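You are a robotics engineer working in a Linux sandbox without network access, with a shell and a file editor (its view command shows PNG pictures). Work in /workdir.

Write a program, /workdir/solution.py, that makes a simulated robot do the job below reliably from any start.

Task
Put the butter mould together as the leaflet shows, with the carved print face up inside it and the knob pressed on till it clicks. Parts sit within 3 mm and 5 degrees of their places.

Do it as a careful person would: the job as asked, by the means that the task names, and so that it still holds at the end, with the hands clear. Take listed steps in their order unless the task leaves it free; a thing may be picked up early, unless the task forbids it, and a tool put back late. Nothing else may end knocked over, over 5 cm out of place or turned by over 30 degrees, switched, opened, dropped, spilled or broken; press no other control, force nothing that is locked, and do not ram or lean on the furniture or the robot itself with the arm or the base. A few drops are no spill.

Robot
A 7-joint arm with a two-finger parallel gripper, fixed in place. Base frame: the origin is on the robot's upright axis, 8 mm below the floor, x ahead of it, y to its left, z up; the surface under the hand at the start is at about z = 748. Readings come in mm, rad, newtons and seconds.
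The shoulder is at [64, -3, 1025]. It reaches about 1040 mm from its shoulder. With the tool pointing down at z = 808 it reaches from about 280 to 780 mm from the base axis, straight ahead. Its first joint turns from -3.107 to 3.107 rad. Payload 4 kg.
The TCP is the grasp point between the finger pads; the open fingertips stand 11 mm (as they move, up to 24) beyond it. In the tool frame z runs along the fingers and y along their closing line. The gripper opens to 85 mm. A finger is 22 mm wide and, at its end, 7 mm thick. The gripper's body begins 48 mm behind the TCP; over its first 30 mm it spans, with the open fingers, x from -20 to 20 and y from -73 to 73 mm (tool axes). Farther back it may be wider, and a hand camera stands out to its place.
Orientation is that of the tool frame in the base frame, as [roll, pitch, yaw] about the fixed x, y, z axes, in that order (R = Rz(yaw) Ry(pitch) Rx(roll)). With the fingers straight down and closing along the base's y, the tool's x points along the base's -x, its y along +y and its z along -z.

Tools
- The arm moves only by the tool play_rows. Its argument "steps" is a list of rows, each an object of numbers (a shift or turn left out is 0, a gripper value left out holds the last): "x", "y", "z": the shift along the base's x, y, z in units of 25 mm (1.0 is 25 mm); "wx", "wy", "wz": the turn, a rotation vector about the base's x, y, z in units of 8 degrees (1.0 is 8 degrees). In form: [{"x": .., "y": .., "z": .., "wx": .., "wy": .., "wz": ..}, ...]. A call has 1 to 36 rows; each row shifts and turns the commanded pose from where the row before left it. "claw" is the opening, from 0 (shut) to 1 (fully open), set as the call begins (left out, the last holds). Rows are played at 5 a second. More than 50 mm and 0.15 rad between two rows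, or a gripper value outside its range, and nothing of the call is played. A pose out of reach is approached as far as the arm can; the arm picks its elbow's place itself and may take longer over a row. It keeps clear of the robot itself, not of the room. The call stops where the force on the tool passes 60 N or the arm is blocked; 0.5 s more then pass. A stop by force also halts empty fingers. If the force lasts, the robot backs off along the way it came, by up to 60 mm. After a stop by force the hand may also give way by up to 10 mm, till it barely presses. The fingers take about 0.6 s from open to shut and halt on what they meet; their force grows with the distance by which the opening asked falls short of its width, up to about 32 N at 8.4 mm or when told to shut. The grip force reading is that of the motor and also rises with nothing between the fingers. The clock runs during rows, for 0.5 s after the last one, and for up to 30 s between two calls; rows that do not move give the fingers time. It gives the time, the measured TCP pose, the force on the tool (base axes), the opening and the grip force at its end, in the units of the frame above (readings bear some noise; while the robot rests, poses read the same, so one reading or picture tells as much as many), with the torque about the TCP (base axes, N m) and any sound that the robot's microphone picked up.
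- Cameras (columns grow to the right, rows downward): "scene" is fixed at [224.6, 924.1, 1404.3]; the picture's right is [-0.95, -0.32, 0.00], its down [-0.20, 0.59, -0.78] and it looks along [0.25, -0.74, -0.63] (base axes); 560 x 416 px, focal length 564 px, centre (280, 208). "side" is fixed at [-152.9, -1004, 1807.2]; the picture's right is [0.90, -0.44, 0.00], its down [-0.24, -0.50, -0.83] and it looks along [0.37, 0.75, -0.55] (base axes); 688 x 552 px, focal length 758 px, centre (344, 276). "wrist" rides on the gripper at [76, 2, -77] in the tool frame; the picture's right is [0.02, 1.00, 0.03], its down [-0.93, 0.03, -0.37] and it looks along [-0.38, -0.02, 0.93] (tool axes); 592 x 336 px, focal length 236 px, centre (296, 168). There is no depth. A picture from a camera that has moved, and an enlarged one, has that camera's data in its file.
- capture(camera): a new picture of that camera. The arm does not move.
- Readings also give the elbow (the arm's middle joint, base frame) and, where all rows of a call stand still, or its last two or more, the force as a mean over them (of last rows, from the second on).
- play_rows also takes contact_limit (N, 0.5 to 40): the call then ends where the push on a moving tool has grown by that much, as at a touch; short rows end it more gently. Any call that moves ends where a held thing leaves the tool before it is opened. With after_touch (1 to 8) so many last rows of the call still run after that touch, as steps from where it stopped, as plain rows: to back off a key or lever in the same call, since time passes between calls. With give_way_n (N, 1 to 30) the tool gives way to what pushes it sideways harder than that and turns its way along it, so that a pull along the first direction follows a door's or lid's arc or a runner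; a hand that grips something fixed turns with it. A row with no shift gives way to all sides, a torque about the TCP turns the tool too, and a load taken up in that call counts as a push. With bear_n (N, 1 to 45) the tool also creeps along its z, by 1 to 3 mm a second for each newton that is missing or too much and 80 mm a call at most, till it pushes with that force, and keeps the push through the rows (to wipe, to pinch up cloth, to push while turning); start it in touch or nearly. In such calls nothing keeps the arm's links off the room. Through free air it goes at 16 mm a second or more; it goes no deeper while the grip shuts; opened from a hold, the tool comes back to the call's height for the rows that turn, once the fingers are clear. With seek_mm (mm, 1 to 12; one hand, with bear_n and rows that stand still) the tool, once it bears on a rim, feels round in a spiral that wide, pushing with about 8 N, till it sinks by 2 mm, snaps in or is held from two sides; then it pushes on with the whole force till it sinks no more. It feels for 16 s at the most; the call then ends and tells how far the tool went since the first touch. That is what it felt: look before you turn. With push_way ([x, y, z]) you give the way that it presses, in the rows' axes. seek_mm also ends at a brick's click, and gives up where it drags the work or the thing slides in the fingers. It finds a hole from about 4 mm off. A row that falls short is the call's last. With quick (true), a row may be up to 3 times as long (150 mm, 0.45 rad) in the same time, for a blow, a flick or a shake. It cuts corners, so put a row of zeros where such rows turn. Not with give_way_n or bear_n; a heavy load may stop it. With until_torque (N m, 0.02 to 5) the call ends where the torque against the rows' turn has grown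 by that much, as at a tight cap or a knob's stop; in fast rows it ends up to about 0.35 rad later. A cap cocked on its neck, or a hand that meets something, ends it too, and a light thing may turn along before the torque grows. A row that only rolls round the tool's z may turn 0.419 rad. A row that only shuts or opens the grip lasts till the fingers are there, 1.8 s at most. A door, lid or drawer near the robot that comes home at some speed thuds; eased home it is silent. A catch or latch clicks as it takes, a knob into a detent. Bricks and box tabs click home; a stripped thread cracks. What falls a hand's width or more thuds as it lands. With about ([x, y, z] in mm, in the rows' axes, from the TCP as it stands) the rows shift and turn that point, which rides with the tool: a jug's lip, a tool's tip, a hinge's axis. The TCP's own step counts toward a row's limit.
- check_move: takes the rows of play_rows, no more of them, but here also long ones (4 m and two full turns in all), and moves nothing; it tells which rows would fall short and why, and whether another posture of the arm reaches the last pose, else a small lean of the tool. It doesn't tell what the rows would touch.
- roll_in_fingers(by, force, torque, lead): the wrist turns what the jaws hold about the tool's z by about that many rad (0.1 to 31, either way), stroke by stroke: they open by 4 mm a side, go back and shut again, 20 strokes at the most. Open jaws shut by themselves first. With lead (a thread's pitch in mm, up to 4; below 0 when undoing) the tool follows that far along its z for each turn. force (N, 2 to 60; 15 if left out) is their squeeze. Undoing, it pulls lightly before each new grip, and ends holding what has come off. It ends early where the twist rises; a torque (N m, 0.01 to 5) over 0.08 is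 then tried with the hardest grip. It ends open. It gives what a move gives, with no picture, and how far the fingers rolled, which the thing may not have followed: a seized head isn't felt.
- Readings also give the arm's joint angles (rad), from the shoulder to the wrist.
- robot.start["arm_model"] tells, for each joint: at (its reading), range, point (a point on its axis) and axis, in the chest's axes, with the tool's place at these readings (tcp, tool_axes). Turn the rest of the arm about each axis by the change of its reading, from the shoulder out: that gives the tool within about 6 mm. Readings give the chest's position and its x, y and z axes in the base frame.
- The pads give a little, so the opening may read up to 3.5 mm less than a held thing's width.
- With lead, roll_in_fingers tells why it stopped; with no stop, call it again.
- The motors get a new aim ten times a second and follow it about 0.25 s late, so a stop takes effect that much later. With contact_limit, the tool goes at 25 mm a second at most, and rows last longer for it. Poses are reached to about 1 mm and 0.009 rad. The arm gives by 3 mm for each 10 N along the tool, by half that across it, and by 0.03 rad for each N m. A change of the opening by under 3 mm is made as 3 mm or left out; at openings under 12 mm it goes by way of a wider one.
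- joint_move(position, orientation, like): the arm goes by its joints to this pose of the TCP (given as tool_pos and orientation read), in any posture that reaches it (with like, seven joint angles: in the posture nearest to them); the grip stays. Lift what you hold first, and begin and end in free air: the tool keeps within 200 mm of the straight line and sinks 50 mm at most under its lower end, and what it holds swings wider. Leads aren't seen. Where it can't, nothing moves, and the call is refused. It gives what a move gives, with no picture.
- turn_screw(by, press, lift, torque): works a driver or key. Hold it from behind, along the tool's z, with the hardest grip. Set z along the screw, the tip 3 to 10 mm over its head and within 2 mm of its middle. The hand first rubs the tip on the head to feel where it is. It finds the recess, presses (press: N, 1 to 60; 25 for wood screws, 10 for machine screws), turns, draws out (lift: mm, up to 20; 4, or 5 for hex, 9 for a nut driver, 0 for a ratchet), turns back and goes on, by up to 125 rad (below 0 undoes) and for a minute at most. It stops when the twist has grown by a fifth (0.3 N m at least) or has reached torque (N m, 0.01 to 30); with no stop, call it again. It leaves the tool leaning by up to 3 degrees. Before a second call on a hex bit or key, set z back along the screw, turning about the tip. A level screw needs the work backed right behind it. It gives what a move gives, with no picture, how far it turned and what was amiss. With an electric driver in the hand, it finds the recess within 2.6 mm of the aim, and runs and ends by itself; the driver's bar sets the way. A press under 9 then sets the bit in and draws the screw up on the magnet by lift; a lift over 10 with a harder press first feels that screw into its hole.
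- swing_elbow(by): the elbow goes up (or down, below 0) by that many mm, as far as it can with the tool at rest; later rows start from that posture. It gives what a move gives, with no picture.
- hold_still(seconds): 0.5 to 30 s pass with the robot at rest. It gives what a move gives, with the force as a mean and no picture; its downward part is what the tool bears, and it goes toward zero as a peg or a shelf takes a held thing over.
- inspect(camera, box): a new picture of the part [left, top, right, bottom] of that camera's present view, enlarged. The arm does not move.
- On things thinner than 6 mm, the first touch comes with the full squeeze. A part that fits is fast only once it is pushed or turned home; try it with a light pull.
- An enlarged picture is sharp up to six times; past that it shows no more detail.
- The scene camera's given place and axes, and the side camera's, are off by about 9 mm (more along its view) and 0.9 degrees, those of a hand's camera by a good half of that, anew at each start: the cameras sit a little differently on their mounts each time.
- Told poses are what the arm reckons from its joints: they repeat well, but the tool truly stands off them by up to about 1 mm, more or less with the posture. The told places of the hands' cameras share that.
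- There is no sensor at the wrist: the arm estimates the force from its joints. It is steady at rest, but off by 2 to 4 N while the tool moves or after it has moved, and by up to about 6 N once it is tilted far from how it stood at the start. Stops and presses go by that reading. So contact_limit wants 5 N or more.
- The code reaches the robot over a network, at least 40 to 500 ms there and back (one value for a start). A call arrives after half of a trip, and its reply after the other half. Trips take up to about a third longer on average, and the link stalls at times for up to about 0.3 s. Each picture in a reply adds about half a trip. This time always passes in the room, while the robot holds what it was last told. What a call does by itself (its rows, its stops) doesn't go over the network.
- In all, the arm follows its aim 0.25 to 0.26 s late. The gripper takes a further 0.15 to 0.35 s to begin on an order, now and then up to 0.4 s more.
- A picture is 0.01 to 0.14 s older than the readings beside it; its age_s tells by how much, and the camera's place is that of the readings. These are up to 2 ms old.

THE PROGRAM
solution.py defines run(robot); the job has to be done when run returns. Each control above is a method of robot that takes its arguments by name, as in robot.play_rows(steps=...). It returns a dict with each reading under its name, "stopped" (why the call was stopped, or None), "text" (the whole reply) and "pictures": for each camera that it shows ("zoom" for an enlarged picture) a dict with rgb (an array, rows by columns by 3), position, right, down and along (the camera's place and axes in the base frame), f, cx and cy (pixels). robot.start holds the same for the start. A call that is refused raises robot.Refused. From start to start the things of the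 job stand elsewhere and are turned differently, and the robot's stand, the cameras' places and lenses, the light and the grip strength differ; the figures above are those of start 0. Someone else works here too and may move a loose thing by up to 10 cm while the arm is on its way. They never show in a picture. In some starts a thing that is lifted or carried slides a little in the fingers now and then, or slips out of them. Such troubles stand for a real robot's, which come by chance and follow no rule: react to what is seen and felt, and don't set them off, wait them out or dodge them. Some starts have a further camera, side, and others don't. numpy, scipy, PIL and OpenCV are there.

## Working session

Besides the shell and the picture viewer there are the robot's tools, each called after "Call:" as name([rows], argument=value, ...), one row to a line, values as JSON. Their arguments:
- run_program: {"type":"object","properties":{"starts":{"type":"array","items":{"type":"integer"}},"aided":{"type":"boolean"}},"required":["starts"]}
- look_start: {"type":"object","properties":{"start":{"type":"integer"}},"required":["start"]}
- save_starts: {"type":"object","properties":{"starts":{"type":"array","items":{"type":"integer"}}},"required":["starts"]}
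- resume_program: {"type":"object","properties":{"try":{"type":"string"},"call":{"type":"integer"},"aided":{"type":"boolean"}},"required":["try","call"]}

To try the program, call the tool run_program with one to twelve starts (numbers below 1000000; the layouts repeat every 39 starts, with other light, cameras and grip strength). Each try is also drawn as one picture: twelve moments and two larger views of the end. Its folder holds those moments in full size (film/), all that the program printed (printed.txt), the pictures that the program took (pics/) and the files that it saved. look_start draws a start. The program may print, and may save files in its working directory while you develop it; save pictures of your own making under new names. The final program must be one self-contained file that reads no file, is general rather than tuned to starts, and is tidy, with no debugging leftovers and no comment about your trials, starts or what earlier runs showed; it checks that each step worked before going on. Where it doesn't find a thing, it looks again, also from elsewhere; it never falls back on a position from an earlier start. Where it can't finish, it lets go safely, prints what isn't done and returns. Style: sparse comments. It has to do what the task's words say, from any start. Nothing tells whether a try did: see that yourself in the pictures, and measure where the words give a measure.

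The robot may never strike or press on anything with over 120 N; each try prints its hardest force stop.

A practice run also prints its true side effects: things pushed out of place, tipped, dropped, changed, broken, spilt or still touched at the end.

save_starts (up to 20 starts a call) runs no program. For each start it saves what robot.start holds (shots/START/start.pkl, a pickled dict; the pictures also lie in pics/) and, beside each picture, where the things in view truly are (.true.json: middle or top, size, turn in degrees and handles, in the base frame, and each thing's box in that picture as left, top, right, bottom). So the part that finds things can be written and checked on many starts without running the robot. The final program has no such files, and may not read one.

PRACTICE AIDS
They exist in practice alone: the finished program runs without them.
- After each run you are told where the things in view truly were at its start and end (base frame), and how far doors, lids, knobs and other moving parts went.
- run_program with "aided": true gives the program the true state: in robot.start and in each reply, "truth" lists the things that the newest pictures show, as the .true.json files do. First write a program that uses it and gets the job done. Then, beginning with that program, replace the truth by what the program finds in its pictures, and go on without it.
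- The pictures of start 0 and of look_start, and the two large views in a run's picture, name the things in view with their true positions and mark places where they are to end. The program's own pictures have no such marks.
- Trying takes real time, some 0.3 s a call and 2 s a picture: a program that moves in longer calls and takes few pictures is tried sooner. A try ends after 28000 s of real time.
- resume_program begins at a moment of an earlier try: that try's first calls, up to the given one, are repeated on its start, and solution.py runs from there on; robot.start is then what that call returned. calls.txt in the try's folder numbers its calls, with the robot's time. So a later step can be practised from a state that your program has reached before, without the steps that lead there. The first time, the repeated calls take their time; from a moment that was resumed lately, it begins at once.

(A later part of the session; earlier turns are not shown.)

```bash
cd /workdir && cat src/e_arm.py src/f_plan.py
```

```text
# ---------------------------------------------------------------- the arm

SHOULDER, UPPER_ARM, FOREARM, WRIST_BACK = np.array([60.0, 0.0, 1025.0]), 420.8, 314.4, 309.5
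ARM_REACH, ARM_FOLD = 731.0, 262.0
FULL_OPENING = 85.0
DOWN = spin(X, np.pi)


def fingertip(opening):
    """How far the fingertips stand beyond the TCP."""
    return 11 + 0.93 * (np.sqrt(57.15 ** 2 - (opening / 2 - 4.9) ** 2) - 43)


@functools.lru_cache(None)
def fingers(opening):
    y, tip = opening / 2, fingertip(opening)
    finger = [np.vstack([box((-11, 11), (y, y + 7), (tip,)), box((-11, 11), (y, y + 14), (tip - 24, tip - 38))]),
              np.vstack([box((-14, 14), (y + 4, y + 19), (tip - 36,)), box((-20, 20), (y + 2, y + 32), (tip - 52,)),
                         box((-20, 20), (8, max(y + 28, 64)), (-68, -85))])]
    return Shape(finger + [f * (1, -1, 1) for f in finger], spacing=50.0)


WRIST = Shape([box((-26, 26), (-40, 40), (-90, -63)), box((-56, 0), (-16, 16), (-135, -78)),
               np.vstack([43 * ring(12) - z * Z for z in (90, 330)])], spacing=50.0)
CAMERA = Shape([box((55, 104), (-22, 22), (-110, -69)), box((30, 80), (-48, 48), (-175, -125))], spacing=50.0)
LINK = Shape([np.vstack([56 * ring(12) + z * Z for z in (-50, 50 + FOREARM)])], spacing=50.0)


def robot_body(T, opening, elbow):
    """The hand and the arm's links as parts."""
    links = [(elbow, wrist_place(T) + SHOULDER), (elbow, SHOULDER), (SHOULDER, elbow)]
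    return [Part("fingers", T, fingers(2 * round(min(opening, 86) / 2))), Part("wrist", T, WRIST), Part("camera", T, CAMERA)] \
        + [Part("link", pose(a, swing(Z, b - a)), LINK) for a, b in links]


def wrist_place(T):
    return T[..., :3, 3] - WRIST_BACK * T[..., :3, 2] - SHOULDER


def stretch(T):
    return norm(wrist_place(T))


def wrist_angles(T):
    """The last three joints' angles at this tool pose (or stack of poses) with the elbow up."""
    out = wrist_place(T)
    bend = np.arccos(np.clip((norm(out) ** 2 - UPPER_ARM ** 2 - FOREARM ** 2) / (2 * UPPER_ARM * FOREARM), -1, 1))
    pitch = bend + np.arctan2(norm(out[..., :2]), out[..., 2]) \
        - np.arctan2(FOREARM * np.sin(bend), UPPER_ARM + FOREARM * np.cos(bend))
    ahead = unit(out * (1, 1, 0))
    along, side = np.sin(pitch)[..., None] * ahead + np.cos(pitch)[..., None] * Z, np.cross(Z, ahead)
    x, y, z = ((along * T[..., :3, k]).sum(-1) for k in range(3))
    twist = np.arctan2(-(side * T[..., :3, 2]).sum(-1), (np.cross(side, along) * T[..., :3, 2]).sum(-1))
    return twist, np.arccos(np.clip(z, -1, 1)), np.arctan2(y, x)


def wrist_roll(T):
    """How far the hand is rolled from having its camera face away from the robot."""
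    out = wrist_place(T)
    level = np.arctan2(T[..., 1, 0] + T[..., 0, 1], T[..., 0, 0] - T[..., 1, 1])
    return wrap(level - np.arctan2(out[..., 1], out[..., 0]))


def upright(T):
    """T turned the shortest way till its z points straight down."""
    return moved(T, np.r_[0, 0, 0, swing(T[:3, 2], -Z)])


def leaned_into_reach(T, about=None, spare=0.0):
    """T leaned about a point, as little as keeps the wrist neither too far from the shoulder nor too near."""
    about = T[:3, 3] if about is None else about
    axis = unit(np.cross(about - SHOULDER, Z))
    for _ in range(120):
        if ARM_FOLD + spare <= stretch(T) <= ARM_REACH - spare:
            break
        T = pose(about, axis * np.sign(stretch(T) - 500) * 0.5 * DEG) @ pose(-about) @ T
    return T


def line(start, goal, pace=35.0):
    d = offset(start, goal)
    n = int(max(norm(d[:3]) / pace, norm(d[3:]) / 0.12)) + 1
    return [moved(start, d * (i + 1) / n) for i in range(n)]


class Arm:
    """The robot, with the pose that it was last told to take (aim) and the one that it reads (T)."""

    def __init__(self, robot):
        self.robot = robot
        self.clicked = False
        self.note(robot.start)
        picture = robot.start["pictures"]["wrist"]
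        self.mount, self.fix = inv(self.T) @ camera_pose(picture), np.eye(4)
        self.focal, self.frame = picture["f"], np.array(np.shape(picture["rgb"])[1::-1])
        self.aim = self.T

    def note(self, reply):
        self.T = pose(reply["tool_pos"], Rotation.from_euler("xyz", reply["orientation"]).as_rotvec())
        self.opening, self.joints = reply["opening"], reply["joint angles"]
        self.force, self.text = np.array(reply["wrist_force"]), reply["text"]
        self.stopped = reply["stopped"]
        self.clicked |= any(sound in str(reply.get("heard")) for sound in ("snap", "click"))

    @property
    def lens(self):
        return self.mount @ self.fix

    def hand(self):
        return [Part("fingers", self.T, fingers(2 * round(min(self.opening, 86) / 2))), Part("wrist", self.T, WRIST)]

    def follow(self, path, rest=1, opening=None, **options):
        """Move through the poses; tells whether the arm got to their end."""
        path = [self.aim] + path
        rows = [dict(zip(("x", "y", "z", "wx", "wy", "wz"), map(float, offset(a, b) / np.repeat((25, 8 * DEG), 3))))
                for a, b in zip(path, path[1:])] + [{}] * rest
        if opening is not None:
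            options["claw"] = float(np.clip(opening / FULL_OPENING, 0, 1))
        for i in range(0, len(rows), 36):
            self.note(self.robot.play_rows(steps=rows[i:i + 36], **options))
            short = "out of reach" in self.text
            if self.stopped or short:
                break
        self.aim = path[-1]
        if self.stopped and len(path) > 1:
            self.aim = min((T for a, b in zip(path, path[1:]) for T in [a] + line(a, b, 1.0)), key=self.miss)
            self.aim = shifted(self.aim, (self.T[2, 3] - self.aim[2, 3]) * Z)
        if short or self.miss(self.aim) > 8:
            self.aim = self.T
        return not self.stopped and self.miss(path[-1]) < 8

    def miss(self, T):
        return np.dot(gap(T, self.T), (1, 100))

    def go(self, goal, pace=35.0, **options):
        return self.follow(line(self.aim, goal, pace), **options)

    def claw(self, opening, rest=3):
        self.follow([], rest, opening)

    def route(self, goal, floor, load):
        """Up, across with the load (points in the tool frame) above the floor, and down to the goal."""
        a, b = self.aim, goal
        turn = wrap(heading(upright(b)) - heading(upright(a)))
        roll = self.joints[6] + self.joints[4] * np.cos(self.joints[5])
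        turn += 2 * np.pi * round((wrist_roll(b) - roll - turn) / (2 * np.pi))
        lean_a, lean_b = offset(upright(a), a)[3:], offset(upright(b), b)[3:]
        shift = b[:3, 3] - a[:3, 3]
        n = int(max(norm(shift) / 35, (abs(turn) + norm(lean_b - lean_a)) / 0.12)) + 1
        across = [moved(moved(upright(a), np.r_[shift * s, 0, 0, turn * s]), np.r_[0, 0, 0, lean_a + (lean_b - lean_a) * s])
                  for s in np.arange(n + 1) / n]
        across = [shifted(T, max(0.0, floor - apply(T, load)[:, 2].min()) * Z) for T in across]
        path = [leaned_into_reach(T) for T in line(a, across[0]) + across[1:] + line(across[-1], b)[:-1]] + [b]
        return [T for p, q in zip([a] + path, path) if max(gap(p, q)) > 1e-6 for T in line(p, q, 42.0)]

    def regain_posture(self, T):
        """Go to T by the joints, with the elbow up and the shoulder facing the work."""
        out = wrist_place(T)
        like = [np.arctan2(out[1], out[0]), 0.5, 0, 1.4, 0, 1.2, np.clip(wrist_roll(T), -2.9, 2.9)]
        self.note(self.robot.joint_move(position=T[:3, 3].tolist(), like=[float(q) for q in like],
                                        orientation=Rotation.from_matrix(T[:3, :3]).as_euler("xyz").tolist()))
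        self.aim = T if self.miss(T) < 8 else self.T

    def raise_elbow(self):
        if abs(self.joints[2]) > 0.5:
            self.note(self.robot.swing_elbow(by=150))

    def picture(self, points=None, margin=10.0, screens=()):
        """A view of the hand camera, enlarged round the points if that shows them better."""
        picture = None
        if points is not None:
            local = apply(inv(self.T @ self.lens), points)
            depth = np.maximum(local[:, 2:], 20)
            uv, pad = self.frame / 2 + self.focal * local[:, :2] / depth, self.focal * margin / depth
            lo, hi = np.clip((uv - pad).min(0), 0, self.frame), np.clip((uv + pad).max(0), 0, self.frame)
            share = max(((hi - lo) / self.frame).max(), 1 / 6)
            if share < 0.9:
                half = share * self.frame / 2
                centre = np.clip((lo + hi) / 2, half, self.frame - half)
                frame = [int(v) for v in np.round(np.r_[centre - half, centre + half])]
                picture = self.robot.inspect(camera="wrist", box=frame)["pictures"]["zoom"]
        picture = picture or self.robot.capture(camera="wrist")["pictures"]["wrist"]
        return View(picture, self.fix, self.hand() + list(screens))

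    def viewpoint(self, target, distance, yaw, lean=0.0, rise=8 * DEG):
        """A tool pose whose camera has the target a little above the middle of its picture."""
        T = spin(Z, yaw) @ spin(Y, -lean) @ DOWN
        ray = apply(T @ self.lens, distance * np.array([0, -np.sin(rise), np.cos(rise)]))
        return leaned_into_reach(shifted(T, target - ray), np.asarray(target, float), 20.0)


# ---------------------------------------------------------------- choosing grasps

PLAY, STAND_OFF = 14.0, 70.0
HOP = 4.0

# tool: where the hand goes, in the part's frame; square: the same once the part lies flat against the pads.
Grasp = collections.namedtuple("Grasp", "cost tool square width opening")


@functools.lru_cache(None)
def hand_points(width, play=PLAY):
    """Points on the fingers, gripping and parted, and points on the rest of the hand and on its way in."""
    tips = np.vstack([fingers(o).skin(9.0) for o in (width, min(FULL_OPENING, width + play))])
    near = tips[:, 2] > fingertip(width) - 42
    standing_off = np.vstack([fingers(FULL_OPENING).skin(22.0), CAMERA.corners]) - STAND_OFF * Z
    return tips[near], np.vstack([tips[~near][::3], WRIST.skin(26.0), CAMERA.skin(22.0), standing_off])


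@functools.lru_cache(None)
def grasps(kind):
    """The tool poses (in the part's frame) that hold a part, their widths, and how poor each hold is."""
    shape, found = SHAPES[kind], []
    weight = shape.core.mean(0)
    for axis, width, points in JAWS[kind]:
        square = np.eye(4)
        square[:3, 1:3] = np.c_[axis, X if axis[2] else -Z]
        square[:3, 0] = np.cross(*square[:3, 1:3].T)
        turns = [square @ spin(Y, a * DEG) for a in np.arange(0, 360, 7.5)]
        reaches = [pose((depth - fingertip(width)) * Z) for depth in np.arange(-9.5, 28, 3.0)]
        tools = np.array([pose(p) @ R @ D for p in points for R in turns for D in reaches])
        pad = box(np.arange(-10, 11, 4.0), (0,), fingertip(width) - np.arange(1.5, 36, 3.0))
        touch = np.all([shape.distance(spread(tools, pad + s * (width / 2 - 1.5) * Y).reshape(-1, 3)) < 0
                        for s in (-1, 1)], axis=0).reshape(len(tools), -1)
        area = 12.0 * touch.sum(1)
        centre = (spread(tools, pad) * touch[..., None]).sum(1) / np.maximum(touch.sum(1), 1)[:, None]
        cost = 120 / np.maximum(area, 1) + (norm(centre - weight) / 45) ** 2
        body = hand_points(width)[1]
        body = body[norm(body) < 2 * shape.radius + 40]
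        for T, c in zip(tools[area >= 90], cost[area >= 90]):
            found += [(G, width, c) for G in (T, T @ HALF_TURN) if shape.distance(apply(G, body)).min() > 4]
    return tuple(np.array(column) for column in zip(*found))


class Relief:
    """The height of whatever stands on the table, on a millimetre grid."""
    CORNER, SIZE = np.array([-200, -900]), np.array([1400, 2000])

    def __init__(self, table, parts):
        self.table, self.height = table, np.full(self.SIZE[::-1], table, np.float32)
        for part in parts:
            for solid, faces in zip(part.shape.solids, part.shape.faces):
                cells = self.cells(apply(part.T, solid))
                lo, hi = cells.min(0), cells.max(0) + 1
                inside = cv2.fillConvexPoly(np.zeros((hi - lo)[::-1], np.uint8), cv2.convexHull(cells - lo), 1)
                x, y = np.meshgrid(*(np.arange(a, b) for a, b in zip(lo + self.CORNER, hi + self.CORNER)))
                top = np.min([-(a * x + b * y + d) / c for a, b, c, d in faces @ inv(part.T) if c > 0.2], axis=0)
                patch = self.height[lo[1]:hi[1], lo[0]:hi[0]]
                np.maximum(patch, np.minimum(top, apply(part.T, solid)[:, 2].max()), out=patch, where=inside > 0)

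    def grown(self):
        return {r: cv2.dilate(self.height, cv2.getStructuringElement(cv2.MORPH_ELLIPSE, (2 * r + 1,) * 2)) for r in (2, 9)}

    def cells(self, points):
        return np.clip(np.round(points[..., :2] - self.CORNER), 0, self.SIZE - 1).astype(np.int32)

    def under(self, points):
        cells = self.cells(points)
        return self.height[cells[..., 1], cells[..., 0]]

    def headroom(self, points, margin):
        cells = self.cells(points)
        return (points[..., 2] - self.grown[margin][cells[..., 1], cells[..., 0]]).min(-1)

    def free_spots(self, top, radius, near):
        """A few roomy places on the table's top (its outline), in easy reach."""
        free = np.zeros(self.height.shape, np.uint8)
        cv2.fillConvexPoly(free, cv2.convexHull(self.cells(top)), 1)
        room = cv2.distanceTransform(free * (self.height < self.table + 1), cv2.DIST_L2, 5)
        spots = box(np.arange(300, 700, 20.0), np.arange(-600, 620, 20.0), (self.table,))
        room, out = room[tuple(self.cells(spots).T[::-1])], norm((spots - SHOULDER)[:, :2])
        merit = np.minimum(room, radius + 60) - 0.3 * np.abs(out - 500) - 0.05 * norm(spots - near)
        chosen = []
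        for i in np.argsort(-merit):
            if room[i] > radius + 8 and 360 < out[i] < 680 and all(norm(spots[i] - s) > 150 for s in chosen):
                chosen.append(spots[i])
        return chosen[:3]


def effort(tools, widths, relief, spare=1.5, play=PLAY):
    """How awkward each tool pose is; infinite where the arm can't take it or the hand would hit something."""
    lean = np.arccos(np.clip(-tools[:, 2, 2], -1, 1))
    twist, bend, roll = wrist_angles(tools)
    far = np.maximum(stretch(tools), stretch(shifted(tools, 25 * Z)))
    turned = np.maximum(np.abs(wrist_roll(tools)), np.abs(roll) * (bend > 0.4))
    fine = (lean < 70 * DEG) & (far < ARM_REACH - spare) & (stretch(tools) > ARM_FOLD + spare) & (bend < 1.95) \
        & (turned < 2.85 - 0.05 * spare) & ((np.abs(twist) < 2.0) | (bend < 0.3))
    for width in np.unique(widths[fine]):
        these = fine & (widths == width)
        tips, body = hand_points(width, play)
        fine[these] = (relief.headroom(spread(tools[these], tips), 2) > spare) \
            & (relief.headroom(spread(tools[these], body), 9) > 4 * spare)
    cost = (lean / 0.6) ** 2 + 0.04 * turned ** 2 + (np.maximum(far - 690, 0) / 60) ** 2 + 3 * np.maximum(0.35 - bend, 0)
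    return np.where(fine, cost, np.inf)


class Plan:
    """Ways to bring a part to one of its seats, setting it down at the spots for new grips as needed."""

    def __init__(self, kind, seats, relief, spots=()):
        self.relief, (self.grips, self.widths, self.poor) = relief, grasps(kind)
        ups = UPS[kind][:1] if kind == "plunger" else UPS[kind]
        stops = [resting(kind, up, a * DEG, at) for at in spots for up in ups for a in range(0, 360, 30)]
        self.goals, self.seats = np.array(list(seats) + stops), len(seats)
        efforts = np.array([effort(T @ self.grips, self.widths, relief) for T in self.goals], np.float32)
        self.rest = np.where(np.arange(len(self.goals)) < self.seats, 0, np.inf)
        for _ in range(4):
            self.onward = (efforts + self.rest[:, None]).min(0) + self.poor
            self.rest[self.seats:] = HOP + (efforts[self.seats:] + self.onward).min(1)

    def grasp(self, part, refused=()):
        """The best way to take the part. One at the end of the arm's reach is tipped towards the robot."""
        foot = np.r_[part.middle[:2], part.corners[:, 2].min()]
        ways = []
        for tip in (0, 3.5, 7) if norm((foot - SHOULDER)[:2]) > 680 else (0,):
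            tools = pose(foot, unit(np.cross(foot - SHOULDER, Z)) * tip * DEG) @ pose(-foot) @ part.T @ self.grips
            play = PLAY + 2 * np.ptp(part.corners[:, 2]) * tip * DEG
            cost = effort(tools, self.widths, self.relief, play=round(play)) + self.onward + 0.25 * tip
            for tool in refused:
                cost[np.abs(tools - tool)[:, :3, :3].max((1, 2)) < 0.2] = np.inf
            i = cost.argmin()
            ways.append(Grasp(cost[i], inv(part.T) @ tools[i], self.grips[i], self.widths[i], self.widths[i] + play))
        return min(ways, key=lambda way: way.cost)

    def goal(self, grip, width):
        """The index of the best goal for the part as it is held, and the cost of the way from there."""
        cost = effort(self.goals @ grip, np.full(len(self.goals), width), self.relief, -0.5) + self.rest
        return int(cost.argmin()), cost.min()
```

```bash
cd /workdir && cat src/g_job.py; for f in dev/build.sh dev/dbg.py dev/wrap.py dev/save.sh dev/l.sh; do echo "#### $f"; cat $f; done
```

```text
# ---------------------------------------------------------------- the job

SEEN = 0.5
TRIES = 14
STROKES = [(2, 0), (-2, 0), (0, 1.6), (0, -1.6), (3.5, 0), (-3.5, 0), (-2, 2.6), (2, 2.6), (2, -2.6), (-2, -2.6)]


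class Job:
    def __init__(self, robot):
        self.arm = Arm(robot)
        self.base, self.top = None, None
        self.placed, self.loose = [], []
        self.held, self.grip, self.width = None, None, None
        self.refused = []

    @property
    def table(self):
        return self.base.T[2, 3]

    @property
    def mould(self):
        return [self.base] + self.placed

    @property
    def scene(self):
        return self.mould + self.loose

    # moving and looking

    def travel(self, goal, **options):
        arm = self.arm
        load = [fingers(o).corners for o in (0, FULL_OPENING)] + [WRIST.corners, CAMERA.corners]
        load += [apply(self.grip, self.held.shape.corners)] if self.held else []
        tops = [p.corners[:, 2].max() for p in self.scene if p and p.kind != "leaflet"]
        floor = max(tops + [self.table + 85 if self.base else 850]) + 25
        there = arm.follow(arm.route(goal, floor, np.vstack(load)), **options)
        dbg("travel", there, goal)
        check(there, "the arm didn't get where it was sent")
        arm.raise_elbow()
        arm.aim = arm.T

    def look(self, points=None, margin=10.0):
        return self.arm.picture(points, margin, [self.held.at(self.arm.T @ self.grip)] if self.held else [])

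    def overview(self, yaw=0.0):
        views = []
        for x, y in sorted(STATIONS, key=lambda s: 0) if self.arm.T[1, 3] < 150 else STATIONS[::-1]:
            target = np.array([x, y, self.table if self.base else 740.0])
            self.travel(self.arm.viewpoint(target, 390, yaw, 20 * DEG, 2 * DEG), opening=None if self.held else 0, rest=2)
            views.append(self.look())
        return views

    def calibrate(self):
        """Measure the base and the hand camera's true place together, from all round."""
        centre, views = apply(self.base.T, BASE_TOP * Z), []
        bearing = np.arctan2(*(centre - SHOULDER)[1::-1])
        for yaw, lean, distance in ((-125, 20, 230), (-60, -10, 230), (0, 25, 200), (60, -10, 230), (125, 20, 230)):
            self.travel(self.arm.viewpoint(centre, distance, bearing + yaw * DEG, lean * DEG), rest=2)
            views.append(self.look(self.base.corners))
        self.arm.fix = fit([self.base], views, slack=(10, 10, 10, 0.0005, 0.0005, 0.1), calibrate=True,
                           reaches=(10, 10, 8, 8, 6, 4, 3, 2, 1.2, 0.7, 0.5))
        dbg("cal", offset(np.eye(4), self.arm.fix), self.base.score)
        return views

    def settle(self, goal, grip=np.eye(4), within=0.4):
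        """Small corrections till the tool, or what it holds, reads as being straight above the goal."""
        arm, before = self.arm, np.inf
        for _ in range(5):
            now = arm.T @ grip
            d = offset(now, goal) * (1, 1, 0, 1, 1, 1)
            d[3:] *= np.abs(d[3:]) > 0.005
            miss = max(norm(d[:3]), 60 * norm(d[3:]))
            if miss < within:
                break
            gain, before = 0.6 if miss < 0.75 * before else 0.9, miss
            check(arm.follow([moved(now, gain * d) @ inv(now) @ arm.aim]), "the arm was stopped")
        dbg("settled", offset(goal, arm.T @ grip), _)

    # taking

    def pick(self, part, grasp):
        """Take the part; False if a close look shows that the grasp has to be planned anew."""
        arm = self.arm
        self.travel(leaned_into_reach(part.T @ grasp.tool @ pose(-STAND_OFF * Z)), opening=FULL_OPENING, rest=2)
        expected = part.T
        turned = [part.T @ HALF_TURN] if part.kind == "side board" else []
        best_fit([part], [self.look(part.corners, 15)], self.scene, (3, 3, 0.7, 0.002, 0.002, 0.04),
                 (3, 3, 3, 0.03, 0.03, 0.04), guesses=turned)
        dbg("look", part.kind, offset(expected, part.T), part.score, "lean", gap(upright(arm.T), arm.T)[1] / DEG, grasp.cost)
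        check(part.score > SEEN, f"the {part.kind} isn't where it was")
        if np.dot(gap(expected, part.T), (1, 50)) > 8:
            return False
        tool = part.T @ grasp.tool
        self.refused.append(tool)
        arm.claw(grasp.opening)
        there = any(arm.go(tool, 10.0, contact_limit=12) for _ in range(2))
        dbg("down", there, tool)
        check(there, f"the fingers met something on the way to the {part.kind}")
        self.settle(tool, within=0.9)
        arm.claw(0, 4)
        dbg("shut", True, tool)
        check(abs(arm.opening - grasp.width) < 4.5, f"the fingers missed the {part.kind}")
        self.held, self.grip, self.width = part, inv(arm.T) @ part.T, grasp.width
        self.loose.remove(part)
        self.refused.clear()
        arm.go(leaned_into_reach(shifted(arm.aim, 30 * Z)), 10.0)
        self.measure_grip([inv(grasp.square)])
        return True

    def measure_grip(self, guesses=()):
        arm, part = self.arm, self.held
        check(abs(arm.opening - self.width) < 4.5, f"the {part.kind} slipped out")
        part.T = arm.T @ self.grip
        roll = 0.06 * (part.kind in ("plunger", "knob"))
        view = arm.picture(part.corners, 10)
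        dbg("keep", part.kind, part.T, arm.T, arm.opening, arm.fix)
        best_fit([part], [view], [], (0.5, 1, 0.4, 0.006, 0.003, 0.008), (3, 0, 3, 0, 0.05, roll), arm.T,
                 [arm.T @ grip for grip in guesses if max(gap(grip, self.grip)) > 2.5 or gap(grip, self.grip)[1] > 0.03],
                 margin=0.06, reaches=(2, 1.5, 1, 0.7, 0.5, 0.4))
        dbg("inhand", offset(self.grip, inv(arm.T) @ part.T), part.score)
        check(part.score > SEEN - 0.1, f"the {part.kind} doesn't lie in the fingers as expected")
        self.grip = inv(arm.T) @ part.T

    # putting

    def lower(self, goal, force):
        """Lower the held part towards the goal till it bears on something; how far above the goal it stays."""
        arm = self.arm
        height = (arm.T @ self.grip)[2, 3] - goal[2, 3]
        for _ in range(6):
            arm.go(shifted(arm.aim, (goal[2, 3] - 3 - (arm.aim @ self.grip)[2, 3]) * Z), 4.0, contact_limit=force)
            dbg("lower", True, goal @ inv(self.grip))
            check(abs(arm.opening - self.width) < 4.5, f"the {self.held.kind} slipped out")
            height, before = (arm.T @ self.grip)[2, 3] - goal[2, 3], height
            if height < 1.0 or before - height < 0.7:
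                break
        return height

    def release(self):
        arm, part = self.arm, self.held
        part.T = arm.T @ self.grip
        arm.claw(self.width + 9, 4)
        self.held = None
        self.loose.append(part)
        arm.go(leaned_into_reach(arm.aim @ pose(-STAND_OFF * Z)), 15.0)
        arm.claw(FULL_OPENING)

    def set_down(self, goal):
        part = self.held
        self.travel(leaned_into_reach(shifted(goal, 30 * Z) @ inv(self.grip)))
        self.measure_grip()
        self.arm.go(shifted(goal, 6 * Z) @ inv(self.grip), 10.0)
        self.settle(goal, self.grip)
        check(self.lower(goal, 7) < 4, f"something lies where the {part.kind} was to be set down")
        self.release()
        part.T = shifted(part.T, (goal[2, 3] - part.T[2, 3]) * Z)

    def locate_mould(self, guides):
        """The base's pose as the parts that guide the next one show it."""
        mates = [p for p in self.mould if p.kind in guides]
        view, before = self.look(np.vstack([p.corners for p in mates])), self.base.T
        best_fit(self.mould, [view], self.scene, (3, 3, 0.7, 0.002, 0.002, 0.025), (3, 3, 0, 0, 0, 0.025), rounds=1)
        copies = [p.at(p.T) for p in mates]
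        fit(copies, [view], [p for p in self.scene if p not in mates], (2, 2, 0.7, 0.002, 0.002, 0.015),
            reaches=(2, 1.5, 1, 0.7, 0.5, 0.4))
        dbg("mould", offset(before, self.base.T), np.array([p.score for p in self.mould]), offset(mates[0].T, copies[0].T), np.array([p.score for p in copies]))
        check(max(p.score for p in copies) > SEEN - 0.1, "the mould isn't where it was")
        return copies[0].T @ inv(mates[0].T) @ self.base.T

    def insert(self, place, depth, guides):
        """Put the held part into its place on the base and let it go there."""
        arm, part = self.arm, self.held
        arm.clicked = False
        self.travel(leaned_into_reach(shifted(self.base.T @ place, (depth + 30) * Z) @ inv(self.grip)), rest=2)
        for _ in range(4):
            self.measure_grip()
            seat = self.locate_mould(guides) @ place
            arm.go(shifted(seat, (depth + 3.5) * Z) @ inv(self.grip), 12.0)
            self.settle(seat, self.grip)
            height = self.lower(seat, 12)
            home = 4.0 if part.kind == "knob" else 1.8
            for _ in range(3):
                if height > home and self.rub_in(seat):
                    height = self.lower(seat, 12)
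                else:
                    break
            if height <= home:
                return self.release()
            arm.go(shifted(arm.aim, (depth + 30 - height) * Z), 10.0, rest=2)
            arm.aim = arm.T
        raise Mishap(f"the {part.kind} doesn't go into its place")

    def rub_in(self, seat):
        """Bear lightly on a part that has caught on a rim and move it to and fro; tells whether it sank."""
        arm = self.arm
        centre, height = shifted(arm.aim, (arm.T[2, 3] - arm.aim[2, 3] - 2.5) * Z), arm.T[2, 3]
        for x, y in STROKES:
            arm.go(shifted(centre, seat[:3, :3] @ (x, y, 0)), 1.5)
            dbg("rub %s %s" % (x, y), True, seat @ inv(self.grip))
            if height - arm.T[2, 3] > 1.6 or arm.stopped:
                break
        return height - arm.T[2, 3] > 1.6

    def press_knob(self):
        """Press on the knob with the shut fingertips till it clicks."""
        arm, knob = self.arm, self.placed[-1]
        touch = upright(arm.aim)
        touch[:3, 3] = apply(knob.T, (KNOB_TOP + fingertip(0)) * Z)
        arm.claw(0)
        for _ in range(3):
            if arm.clicked:
                break
            arm.go(shifted(touch, 10 * Z), 15.0)
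            self.settle(touch, within=0.9)
            arm.go(shifted(arm.aim, -13 * Z), 4.0, contact_limit=10)
            dbg("touch", True, touch)
            for force in (25, 45):
                if not arm.clicked:
                    arm.follow([], 12, bear_n=force)
                    dbg("press", True, touch)
            arm.aim = arm.T
            if not arm.clicked:
                arm.go(shifted(arm.aim, -3.5 * Z), 1.0, rest=4)
                dbg("harder", True, touch)
            arm.go(shifted(arm.aim, 45 * Z), 15.0)
            arm.aim = arm.T
        return arm.clicked

    def confirm(self, part, place):
        """Count the part as placed if a picture shows it there."""
        view = self.look(np.vstack([part.corners, apply(self.base.T @ place, part.shape.corners)]), 30)
        fit(self.mould, [view], self.scene, (3, 3, 0.7, 0.002, 0.002, 0.025))
        part.T = self.base.T @ place
        best_fit([part], [view], self.mould, (1, 1, 0.5, 0.01, 0.01, 0.015), (0, 0, 3, 0.04, 0.04, 0), reaches=(2, 1.5, 1, 0.7, 0.5))
        off, askew = gap(self.base.T @ place, part.T)
        dbg("placed", part.kind, offset(place, inv(self.base.T) @ part.T), part.score)
        check(part.score > SEEN - 0.15, f"the {part.kind} can't be seen in its place")
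        if off < 3 and askew < 4 * DEG:
            part.T = self.base.T @ place
            self.loose.remove(part)
            self.placed.append(part)

    # the steps

    def plan(self, part, places, roomy):
        relief = Relief(self.table, [p for p in self.scene if p is not part])
        spots = relief.free_spots(self.top, part.shape.radius, part.middle) if roomy else ()
        return Plan(part.kind, [self.base.T @ place for place in places], relief, spots)

    def advance(self, kind, places, depth, guides):
        """One stage of bringing a part of this kind to a free place: take it, set it down or put it in."""
        taken = [p.middle for p in self.placed if p.kind == kind]
        places = [place @ same for place in places for same in SAME[kind]
                  if all(norm(apply(self.base.T @ place, SHAPES[kind].middle) - m) > 10 for m in taken)]
        if not self.held:
            parts = [p for p in self.loose if p.kind == kind]
            check(parts, f"no {kind} is to be seen")
            for roomy in (False, True):
                grasp, part = min(((self.plan(p, places, roomy).grasp(p, self.refused), p) for p in parts),
                                  key=lambda way: way[0].cost)
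                if grasp.cost < HOP + 1:
                    break
            check(np.isfinite(grasp.cost), f"there is no way to take the {kind}")
            if not self.pick(part, grasp):
                return
        part = self.held
        for roomy in (False, True):
            plan = self.plan(part, places, roomy)
            goal, cost = plan.goal(inv(self.grip), self.width)
            if cost < HOP + 1:
                break
        check(np.isfinite(cost), f"the {kind} can't be put anywhere as it is held")
        if goal < len(places):
            self.insert(places[goal], depth, guides)
            self.confirm(part, places[goal])
        else:
            self.set_down(plan.goals[goal])

    def run(self):
        self.arm.regain_posture(pose((480, 100, 1000)) @ DOWN)
        self.survey()
        for kind, places, depth, guides in STEPS:
            for _ in range(TRIES):
                try:
                    self.advance(kind, places, depth, guides)
                except Mishap as mishap:
                    dbg("MISHAP", str(mishap))
                    self.recover()
                if sum(p.kind == kind for p in self.placed) == len(places):
                    break
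            else:
                raise Mishap(f"the {kind} couldn't be put in")
        check(self.press_knob(), "the knob didn't click")


STATIONS = [(400, -150), (620, -150), (620, 150), (600, 450), (400, 450), (400, 150)]
#### dev/build.sh
#!/bin/bash
cd /workdir; cat src/*.py $@ > solution.py; python3 -c "import ast;ast.parse(open('/workdir/solution.py').read())"
#### dev/dbg.py

np.set_printoptions(precision=3,suppress=True,linewidth=220)
KEEP=[]
def dbg(tag,*a):
    if tag=='keep': return KEEP.append((len(REC.log),)+a)
    if tag=='rival' and a[2]<a[1]+.02: return
    arm=JOB.arm; r=[x for x in REC.log if isinstance(x[2],dict) and 'tool_pos' in x[2]][-1][2]
    head='#%d %.0fs %s'%(len(REC.log),r['time_s'],tag)
    if len(a)==2 and isinstance(a[1],np.ndarray) and a[1].shape==(4,4):
        extra=[(k[:90],str(v)[:90]) for k,v in r.items() if k not in('stopped','text','time_s','tool_pos','orientation','wrist_force','wrist_torque','opening','grip_force','joint angles','elbow',"joints allow a turn about the tool's z of",'chest position','chest axes','pictures','truth','mean force') and 'by as much as was asked' not in str(v)]
        if tag=='travel' and a[0] and not extra: return
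        d=offset(a[1],arm.T)
        print(head,'' if a[0] else 'FAIL',d[:3].round(1),d[3:],'STOP' if r['stopped'] else '','F',r['wrist_force'],'op',r['opening'],extra or '',r['joint angles'] if not a[0] else '')
    else: print(head,*[round(x,2) if isinstance(x,float) else x for x in a])
NAMES={'mould base':'base','carved print':'print','dark yoke':'yoke','butter plunger':'plunger','plunger knob':'knob','draining block':'block','side board':'side board','end board':'end board'}
#### dev/wrap.py

import pickle as _pk, os as _os, glob as _glob, json as _json, time as _time
def _loadpic(path):
    from PIL import Image
    d=_json.load(open(path[:-4]+'.json')); d={k:(np.array(v) if isinstance(v,list) else v) for k,v in d.items()}
    d['rgb']=np.array(Image.open(path).convert('RGB')); return d
class _Rec:
    """records calls; replays the first n calls of an earlier try"""
    def __init__(s,robot,src=None,n=0):
        s._r=robot; s.log=[]; s._old=[]; s.src=src
        if robot is not None: s.Refused=robot.Refused; s.start=robot.start
        else: s.Refused=type('Refused',(Exception,),{})
        if src:
            s.start,old=_pk.load(open(src+'/log.pkl','rb'))
            files=[f for f in sorted(_glob.glob(src+'/pics/*.png'),key=lambda f:int(_os.path.basename(f).split('_')[0])) if not _os.path.basename(f).startswith('000')]
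            for name,kw,rep in old:
                if isinstance(rep,dict):
                    for c in rep['pictures']:
                        if rep['pictures'][c] is None: rep['pictures'][c]=files.pop(0)
            s._old=old[:n] if n else old
    def __getattr__(s,name):
        def call(**kw):
            if len(s.log)<len(s._old):
                nm,_,rep=s._old[len(s.log)]
                if nm!=name and not {nm,name}<={'inspect','capture'}: raise SystemExit(f'replay mismatch at {len(s.log)+1}: {nm} vs {name}')
                s.log.append((nm,kw,rep))
                if not isinstance(rep,dict): raise s.Refused(rep)
                pics={c:_loadpic(f) for c,f in rep['pictures'].items()}
                if pics: p=next(iter(pics.values())); pics={'zoom':p,kw.get('camera'):p}
                return dict(rep,pictures=pics)
            if s._r is None: raise SystemExit('end of replay')
            try: rep=getattr(s._r,name)(**kw)
            except s.Refused as e:
                s.log.append((name,kw,str(e))); raise
            s.log.append((name,kw,dict(rep,pictures={c:None for c in rep.get('pictures',{})})))
            return rep
        return call
_run=run
RESUME=None
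def run(robot):
    r=_Rec(robot,*(RESUME or ()))
    globals()['REC']=r; t=_time.process_time()
    import contextlib,io,sys
    out=io.StringIO()
    try:
        with contextlib.redirect_stdout(out if robot is not None else sys.stdout): _run(r)
    finally:
        open('log.txt','w').write(out.getvalue()); print('\n'.join(l[:150] for l in out.getvalue().splitlines() if not l.startswith('#') or 'MISHAP' in l or 'FAIL' in l)[-900:])
        _pk.dump((r.start,r.log),open('log.pkl','wb')); _pk.dump(KEEP,open('keep.pkl','wb')); print('cpu %.0f s'%(_time.process_time()-t))
#### dev/save.sh
#!/bin/bash
# copies runs (pictures and logs) to data/
mkdir -p /workdir/data; for d in /workdir/runs/$1_*; do n=$(basename $d); mkdir -p /workdir/data/$n; cp -r $d/pics /workdir/data/$n/shots; cp $d/*.pkl $d/log.txt /workdir/data/$n/; done
#### dev/l.sh
#!/bin/bash
# l.sh run from to [pattern]: log lines between call numbers
awk -v a=${2:-0} -v b=${3:-99999} '{ if (substr($1,1,1)=="#") n=substr($1,2)+0; if (n>=a && n<=b) print }' /workdir/runs/$1/log.txt | grep -E "${4:-.}" | sed -E 's/ +/ /g; s/\[ /[/g; s/ \]/]/g; s/(^|[ \[-])0\./\1./g' | cut -c1-${W:-170}
```

```bash
cd /workdir && for f in dev/data.py dev/stage_a.py dev/stage_c.py dev/pics.py /tmp/t2.py /tmp/t3.py /tmp/t5.py /tmp/t7.py /tmp/t8.py; do echo "#### $f"; cat $f; done; ls runs | tail -12
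```

```text
#### dev/data.py
import sys,pickle,time,glob; sys.path.insert(0,'/workdir/dev')
from load import *; from pics import picmap; from draw import overlay; from mont import mont
g=lib(); g['dbg']=lambda *a:None; globals().update(g)
np.set_printoptions(precision=3,suppress=True,linewidth=200)
NAMES={'mould base':'base','carved print':'print','dark yoke':'yoke','butter plunger':'plunger','plunger knob':'knob','draining block':'block','side board':'side board','end board':'end board'}
class Run:
    def __init__(s,name):
        s.dir='/workdir/data/'+name if glob.glob('/workdir/data/'+name) else '/workdir/runs/'+name; s.keep=pickle.load(open(s.dir+'/keep.pkl','rb')); s.start,s.log=pickle.load(open(s.dir+'/log.pkl','rb')); s.map=picmap(s.dir)
        s.wrist=[n for n in s.map if s.log[n-1][1].get('camera')=='wrist']
    def state(s,n):
        r=([s.start]+[r for _,_,r in s.log[:n] if isinstance(r,dict) and 'tool_pos' in r])[-1]
        return pose(r['tool_pos'],Rotation.from_euler('xyz',r['orientation']).as_rotvec()),r['opening'],r
    def view(s,n,fix=np.eye(4)):
        T,o,r=s.state(n); body=robot_body(T,o,np.array(r['elbow']))
        return View(pic(s.map[n]),fix,body[:2]) if n in s.wrist else View(pic(s.map[n]),fix,body,0.6)
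    def truth(s,ns):
        return list({(t['name'],tuple(t['centre'])):t for n in ns for t in s.log[n-1][2].get('truth',[]) if t['name'] in NAMES}.values())
def true_part(t):
    p=Part(NAMES[t['name']],pose(t['centre'][:2]+t['foot_top_z'][:1],Z*t['yaw']*DEG)); p.tilt=t['tilt']
    if t['tilt']>45 and p.kind=='yoke': p.T=resting('yoke',-Y,t['yaw']*DEG,p.T[:3,3])
    return p
#### dev/stage_a.py

def true_parts(things):
    out={}
    for t in things:
        if t['name'] in NAMES:
            p=Part(NAMES[t['name']],pose(t['centre'][:2]+t['foot_top_z'][:1],Z*t['yaw']*DEG)); p.tilt=t['tilt']
            if t['tilt']>45 and p.kind=='yoke': p.T=resting('yoke',-Y,t['yaw']*DEG,p.T[:3,3])
            out[(p.kind,tuple(t['centre']))]=p
    return list(out.values())
class Aided(Job):
    def truth_since(self,n):
        return true_parts([t for _,_,r in REC.log[n:] if isinstance(r,dict) and r['pictures'] for t in r['truth']])
    def survey(self):
        n=len(REC.log); self.overview(); parts=self.truth_since(n)
        self.base=[p for p in parts if p.kind=='base'][0]; self.loose=[p for p in parts if p.kind!='base']
        self.top=box((330,800),(-380,620),(self.table,))
        self.calibrate()
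    def recover(self):
        arm=self.arm
        if self.held and abs(arm.opening-self.width)>4.5: self.held=None
        arm.go(leaned_into_reach(shifted(arm.aim,40*Z)),15)
        n=len(REC.log); self.overview(); parts=self.truth_since(n)
        old=self.scene; parts=[p for p in parts if p.middle[2]<self.table+150]
        for p in parts:
            if all(q.kind!=p.kind or norm(q.middle-p.middle)>6 for q in old): print('   changed',p.kind,p.middle.round(),p.tilt,round(heading(p.T)/DEG))
        self.fails=getattr(self,'fails',0)+1
        if self.fails>2 or any(p.tilt>8 and p.kind!='yoke' and not(self.held and p.kind==self.held.kind) for p in parts): raise SystemExit
        self.loose=[p for p in parts if p.kind!='base' and p.middle[2]<self.table+200 and all(q.kind!=p.kind or norm(q.middle-p.middle)>8 for q in self.placed)]
def run(robot):
    globals()['JOB']=job=Aided(robot)
    try: job.run(); print('DONE')
    except (SystemExit,Mishap) as e: print('GAVE UP',e)
#### dev/stage_c.py

class Collect(Aided):
    def side_look(self,points,margin=50):
        p=self.arm.robot.start['pictures']['scene']; frame=np.array(np.shape(p['rgb'])[1::-1])
        local=apply(inv(camera_pose(p)),points); uv=frame/2+p['f']*local[:,:2]/local[:,2:]; pad=p['f']*margin/local[:,2:]
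        lo,hi=np.clip((uv-pad).min(0),0,frame),np.clip((uv+pad).max(0),0,frame)
        share=min(.95,max(((hi-lo)/frame).max(),1/6)); half=share*frame/2; c=np.clip((lo+hi)/2,half,frame-half)
        self.arm.robot.inspect(camera='scene',box=[int(v) for v in np.round(np.r_[c-half,c+half])])
    def measure_grip(self,guesses=()):
        self.side_look(apply(self.arm.T@self.grip,self.held.shape.corners))
        super().measure_grip(guesses)
    def confirm(self,part,place):
        self.side_look(apply(self.base.T@place,part.shape.corners),70); dbg('keep','confirm',part.kind,place,[(p.kind,p.T) for p in self.scene if p is not part])
        super().confirm(part,place)
    def insert(self,place,depth,guides):
        if len(self.placed)<self.count: return super().insert(place,depth,guides)
        arm,part=self.arm,self.held
        goal=leaned_into_reach(shifted(self.base.T@place,(depth+30)*Z)@inv(self.grip))
        load=np.vstack([fingers(0).corners,apply(self.grip,part.shape.corners)])
        path=arm.route(goal,max(p.corners[:,2].max() for p in self.scene)+25,load)
        n=len(path)-self.rng.integers(0,5) if self.rng.random()<.6 else self.rng.integers(0,len(path))
        arm.follow(path[:n]); arm.claw(self.width+8,5); self.held=None
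        raise Mishap('test drop')
    def ring(self,kind):
        arm=self.arm; at=np.r_[arm.T[:2,3],self.table+30]; self.held=None
        arm.go(leaned_into_reach(shifted(arm.aim,60*Z)),15); arm.claw(85)
        n=len(REC.log); bearing=np.arctan2(*(at-SHOULDER)[1::-1])
        for yaw in (-125,-45,45,125):
            self.travel(arm.viewpoint(at,330,bearing+yaw*DEG,-10*DEG),rest=2); self.look()
        self.side_look(at[None],190)
        dbg('keep','drop',kind,at,n,[(p.kind,p.T) for p in self.scene],arm.fix)
        seen={(t['name'],tuple(t['centre'])):t for _,_,r in REC.log[n:] if isinstance(r,dict) and r['pictures'] for t in r['truth'] if NAMES.get(t['name'])==kind}
        for t in seen.values():
            if all(q.kind!=kind or norm(q.middle-t['centre'])>8 for q in self.scene):
                r=SHAPES[kind].radius*.7; p=Part('junk',pose(t['centre'][:2]+[0]),Shape([box((-r,r),(-r,r),t['foot_top_z'])],spacing=50.)); self.loose.append(p)
                dbg('fell',kind,t['centre'],t['tilt'])
def run(robot):
    globals()['JOB']=job=Collect(robot)
    job.rng=np.random.default_rng(int(abs(robot.start['pictures']['scene']['position'][0])*1000)); job.count=int(job.rng.integers(0,8))
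    job.arm.regain_posture(pose((480, 100, 1000)) @ DOWN); job.survey(); job.side_look(job.base.corners); robot.capture(camera='scene')
    dbg('keep','survey',job.base.T,job.arm.fix)
    for kind,places,depth,guides in STEPS:
        for _ in places:
            n=len(job.placed); drops=sum(k[1]=='drop' for k in KEEP)
            if drops>=5: return
            try:
                for _ in range(4):
                    if len(job.placed)==n: job.advance(kind,places,depth,guides)
            except Mishap as m:
                dbg('m',str(m))
                if job.held: job.arm.claw(job.width+8,5)
                try: job.ring(kind)
                except Mishap: return
#### dev/pics.py
import sys,glob,os,pickle
def picmap(run):
    st,log=pickle.load(open(run+'/log.pkl','rb'))
    files=[f for f in sorted(glob.glob(run+'/pics/*.png')+glob.glob(run+'/shots/*.png'),key=lambda f:int(os.path.basename(f).split('_')[0])) if not os.path.basename(f).startswith('000')]
    m={}
    for i,(n,kw,r) in enumerate(log):
        if isinstance(r,dict) and r['pictures'] and files: m[i+1]=files.pop(0)
    return m
if __name__=='__main__':
    from mont import mont
    m=picmap(sys.argv[1]); ns=[max(k for k in m if k<=int(n)) for n in sys.argv[4:]]
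    mont([m[n] for n in ns],'/tmp/m.png',int(sys.argv[2]),float(sys.argv[3]))
#### /tmp/t2.py
import sys; sys.path.insert(0,'/workdir/dev')
from data import *
out=[]
for s in (39,42,45,49,51,56,60,75):
    r=Run('017_start%d'%s); views=[r.view(n) for n in r.wrist[:6]]
    t=time.time(); clues=[Clues(v) for v in views]; top=table_top(clues,744); relief=Relief(744,[])
    seeds=laid_out('base',[Z],spots_on(top,12),relief,clues,12,10)
    Ts=sift(SHAPES['base'],seeds,clues,(1,1,.5,0,0,1),[(14,200,10),(10,60,20),(6,60,0)])
    Ts=distinct_best(SHAPES['base'],Ts,-np.arange(len(Ts)),3,60)
    k=[k for k in r.keep if k[1]=='survey'][0]
    print(s,len(seeds),'%.1f'%(time.time()-t),top.min(0),top.max(0))
    for T,q in zip(Ts,rate(SHAPES['base'],Ts,clues,6)):
        p=Part('base',T)
        for v in views: v.fix=np.eye(4)
        fix=fit([p],views,slack=(15,15,15,.0005,.0005,.1),calibrate=True,reaches=(12,10,8,6,4,3,2,1.2))
        print('   ',q.round(2),p.T[:3,3]-k[2][:3,3],round(p.score,2),offset(k[3],fix))
    for v in views: v.fix=k[3]
    base=Part('base',k[2]); clues=[Clues(v,[base]) for v in views]; relief=Relief(k[2][2,3],[base])
    seeds=laid_out('leaflet',[Z],spots_on(top,14),relief,clues,14,10)
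    Ts=sift(SHAPES['leaflet'],seeds,clues,(1,1,0,0,0,1),[(14,200,10),(8,60,20),(4,20,20),(3,1,0)])
    p=Part('leaflet',Ts[0]); fit([p],views,[base]); print('  leaflet',len(seeds),rate(p.shape,Ts,clues,3),p.middle,heading(p.T)/DEG,p.score,{(tuple(t['centre']),t['yaw']) for n in r.wrist[:6] for t in r.log[n-1][2]['truth'] if t['name']=='leaflet'})
    out.append(overlay(g,views[2],[p],up=1,reach=2))
mont(out[:6],'/tmp/m.png',2)
#### /tmp/t3.py
import sys; sys.path.insert(0,'/workdir/dev')
from data import *
for s in map(int,sys.argv[1:]):
    r=Run('017_start%d'%s); k=[k for k in r.keep if k[1]=='survey'][0]
    views=[r.view(n,k[3]) for n in r.wrist[:6]]; base=Part('base',k[2]); truth=[true_part(t) for t in r.truth(r.wrist[:6])]
    top=table_top([Clues(v) for v in views],base.T[2,3]); S=Search(views,[base],top); line=[]; t0=time.time()
    def err(p):
        c=[q for q in truth if q.kind==p.kind]
        if not c: return '%s %d'%(p.middle.round(),heading(p.T)/DEG)
        q=min(c,key=lambda q:norm(q.middle-p.middle)); return '%.0f/%.0f'%(norm(q.middle-p.middle),min(gap(q.T@m,p.T)[1] for m in SAME[p.kind])/DEG)
    left=[]
    for kind,n in THINGS.items():
        for _ in range(n-(kind=='base')):
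            p=S.upright(kind); line.append('%s %.2f,%.2f %s'%(kind[:4],p.a,p.b,err(p)))
            if p.score>.6 or kind=='leaflet': S.add(p)
            else: left.append(kind)
    for kind in left:
        p=S.level(kind); line.append('L:%s %.2f,%.2f %s'%(kind[:4],p.a,p.b,err(p))); S.add(p)
    print(s,'%.0fs'%(time.time()-t0),' | '.join(line)); t0=time.time()
    F=[S.level(kind) for kind in UPS]
    print('   false:',' | '.join('%s %.2f,%.2f'%(p.kind[:4],p.a,p.b) for p in F),'%.0fs'%(time.time()-t0))
    mont([overlay(g,v,F,S.known,up=1) for v in views],'/tmp/f%d.png'%s,2)
#### /tmp/t5.py
import sys; sys.path.insert(0,'/workdir/dev')
from data import *
for s in map(int,sys.argv[1:]):
    r=Run('017_start%d'%s); k=[k for k in r.keep if k[1]=='survey'][0]
    views=[r.view(n,k[3]) for n in r.wrist[:6]]; top=table_top([Clues(v) for v in views],k[2][2,3])
    leaf=Search(views,[Part('base',k[2])],top).upright('leaflet'); fallen=[]; out=[]
    for e in r.keep:
        if e[1]!='drop': continue
        end,_,kind,at,n,scene,fix=e
        known=[Part(a,T) for a,T in scene if a!='junk']+[leaf]+fallen
        ns=[m for m in r.wrist if n<m<=end]; tr=[t for t in r.truth(ns) if NAMES[t['name']]==kind and t['centre'][2]>700 and all(q.kind!=kind or norm(q.middle-t['centre'])>8 for q in known)]
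        if not tr: continue
        views=[r.view(m,fix) for m in ns]; S=Search(views,known,top,at,170); line=[]; best=None
        for way in (S.upright,S.level,S.tilted):
            t=time.time(); p=way(kind); line.append('%.2f e%.0f t%.0f (%.0fs)'%(p.score,min(norm(p.middle-t['centre']) for t in tr),np.degrees(np.arccos(np.clip(p.T[2,2],-1,1))),time.time()-t))
            if best is None or p.score>best.score: best=p
        print(s,kind,'d%.0f'%norm((at-tr[0]['centre'])[:2]),'tilt',tr[0]['tilt'],' | '.join(line),flush=True)
        if best.score>.6: fallen.append(best)
        u,v=np.clip(views[1].project(np.array([tr[0]['centre']]))[0][0],(110,100),(482,236)).astype(int)
        out.append(overlay(g,views[1],[best],known,up=1)[v-100:v+100,u-110:u+110])
    pickle.dump(out,open('/tmp/d%d.pkl'%s,'wb'))
#### /tmp/t7.py
import sys; sys.path.insert(0,'/workdir/dev')
from data import *
out=[]
for s in (39,42,45,49,51,56,60,75):
    r=Run('017_start%d'%s); k=[k for k in r.keep if k[1]=='survey'][0]; found,top,fix=pickle.load(open(r.dir+'/found.pkl','rb')); parts=[Part(*f) for f in found]
    wide=View(r.start['pictures']['scene']); t=time.time()
    base=parts[0]; clue=Clues(wide)
    d=box(np.arange(-60,61,4.),np.arange(-60,61,4.),(0,))@wide.T[:3,:3].T
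    q=sum(rate(p.shape,poses(d,0*d)@p.T,[clue],4) for p in parts); shift=d[q.argmax()]
    wide.fix=pose(turn=swing(apply(inv(wide.T),base.middle+shift),apply(inv(wide.T),base.middle)))
    a=align(wide,parts,(15,.02),(8,6,4,3,2,1.2))
    zoom=r.view(k[0]-1,wide.fix); b=align(zoom,parts,(5,.005),(3,2,1.2,.7,.5))
    print(s,shift.round(),'%.2f %.2f'%(a,b),offset(np.eye(4),wide.fix),offset(wide.fix,zoom.fix),'%.1f'%(time.time()-t))
    pickle.dump(zoom.fix,open(r.dir+'/scenefix.pkl','wb'))
    out.append(overlay(g,zoom,parts,up=1))
mont(out,'/tmp/m.png',3,0.75)
#### /tmp/t8.py
import sys; sys.path.insert(0,'/workdir/dev')
from data import *
F=[]; g['dbg']=lambda t,*a:F.append(a[0])
for s in map(int,sys.argv[1:]):
    r=Run('017_start%d'%s); sfix=pickle.load(open(r.dir+'/scenefix.pkl','rb')); found,top,fix=pickle.load(open(r.dir+'/found.pkl','rb')); line=[]; out=[]
    for e in r.keep:
        if e[1] not in SHAPES: continue
        n,kind,T,tool,op,fix=e
        tr=r.truth([n,n-1]); me=min((t for t in tr if NAMES[t['name']]==kind),key=lambda t:norm(t['centre']-tool[:3,3]))
        scene=[true_part(t) for t in tr if norm(np.array(t['centre'])-me['centre'])>5 and t['tilt']<4]
        B=found[0][1]; cands=[Part(*f) for f in found]+[Part(k,B@pl) for k,pls,_,_ in STEPS for pl in pls]
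        scene=list({next((c for c in cands if c.kind==p.kind and norm(c.middle-p.middle)<3.5),p) for p in scene})
        views=[r.view(n,fix),r.view(n-1,sfix)]; views[1].play=0.7
        al=align(views[1],scene,(1.5,.001),(4,3,2,1),[Part(kind,T)])
        t=time.time(); p=find_in_hand(Part(kind,T),tool,views,scene,[]); dt=time.time()-t
        sc=[]
        for v in views:
            c=p.at(p.T); fit([c],[v],scene,np.repeat((.3,1e-4),3),reaches=(1,.5)); sc.append('%.2f/%d'%(c.score,c.shown))
        d=offset(inv(tool)@T,inv(tool)@p.T); err=p.middle-me['centre']; tilt=np.degrees(np.arccos(min(1,p.T[2,2])))
        bad=norm(err)>2.6 or abs(tilt-me['tilt'])>1.2
        if bad or p.score<.72 or abs(d[4])>.03 or abs(d[2])>1.5: print(s,n,'al%.2f'%al,(Part(kind,T).middle-me['centre']).round(),kind[:4],'%.2f>%.2f'%(F[-1],p.score),*sc,'dx%.1f dz%.1f p%.3f'%(d[0],d[2],d[4]),'BAD %s %.1f %d'%(err.round(1),tilt,me['tilt']) if bad else '')
016_start2
016_start3
016_start5
016_start6
017_start39
017_start42
017_start45
017_start49
017_start51
017_start56
017_start60
017_start75
```

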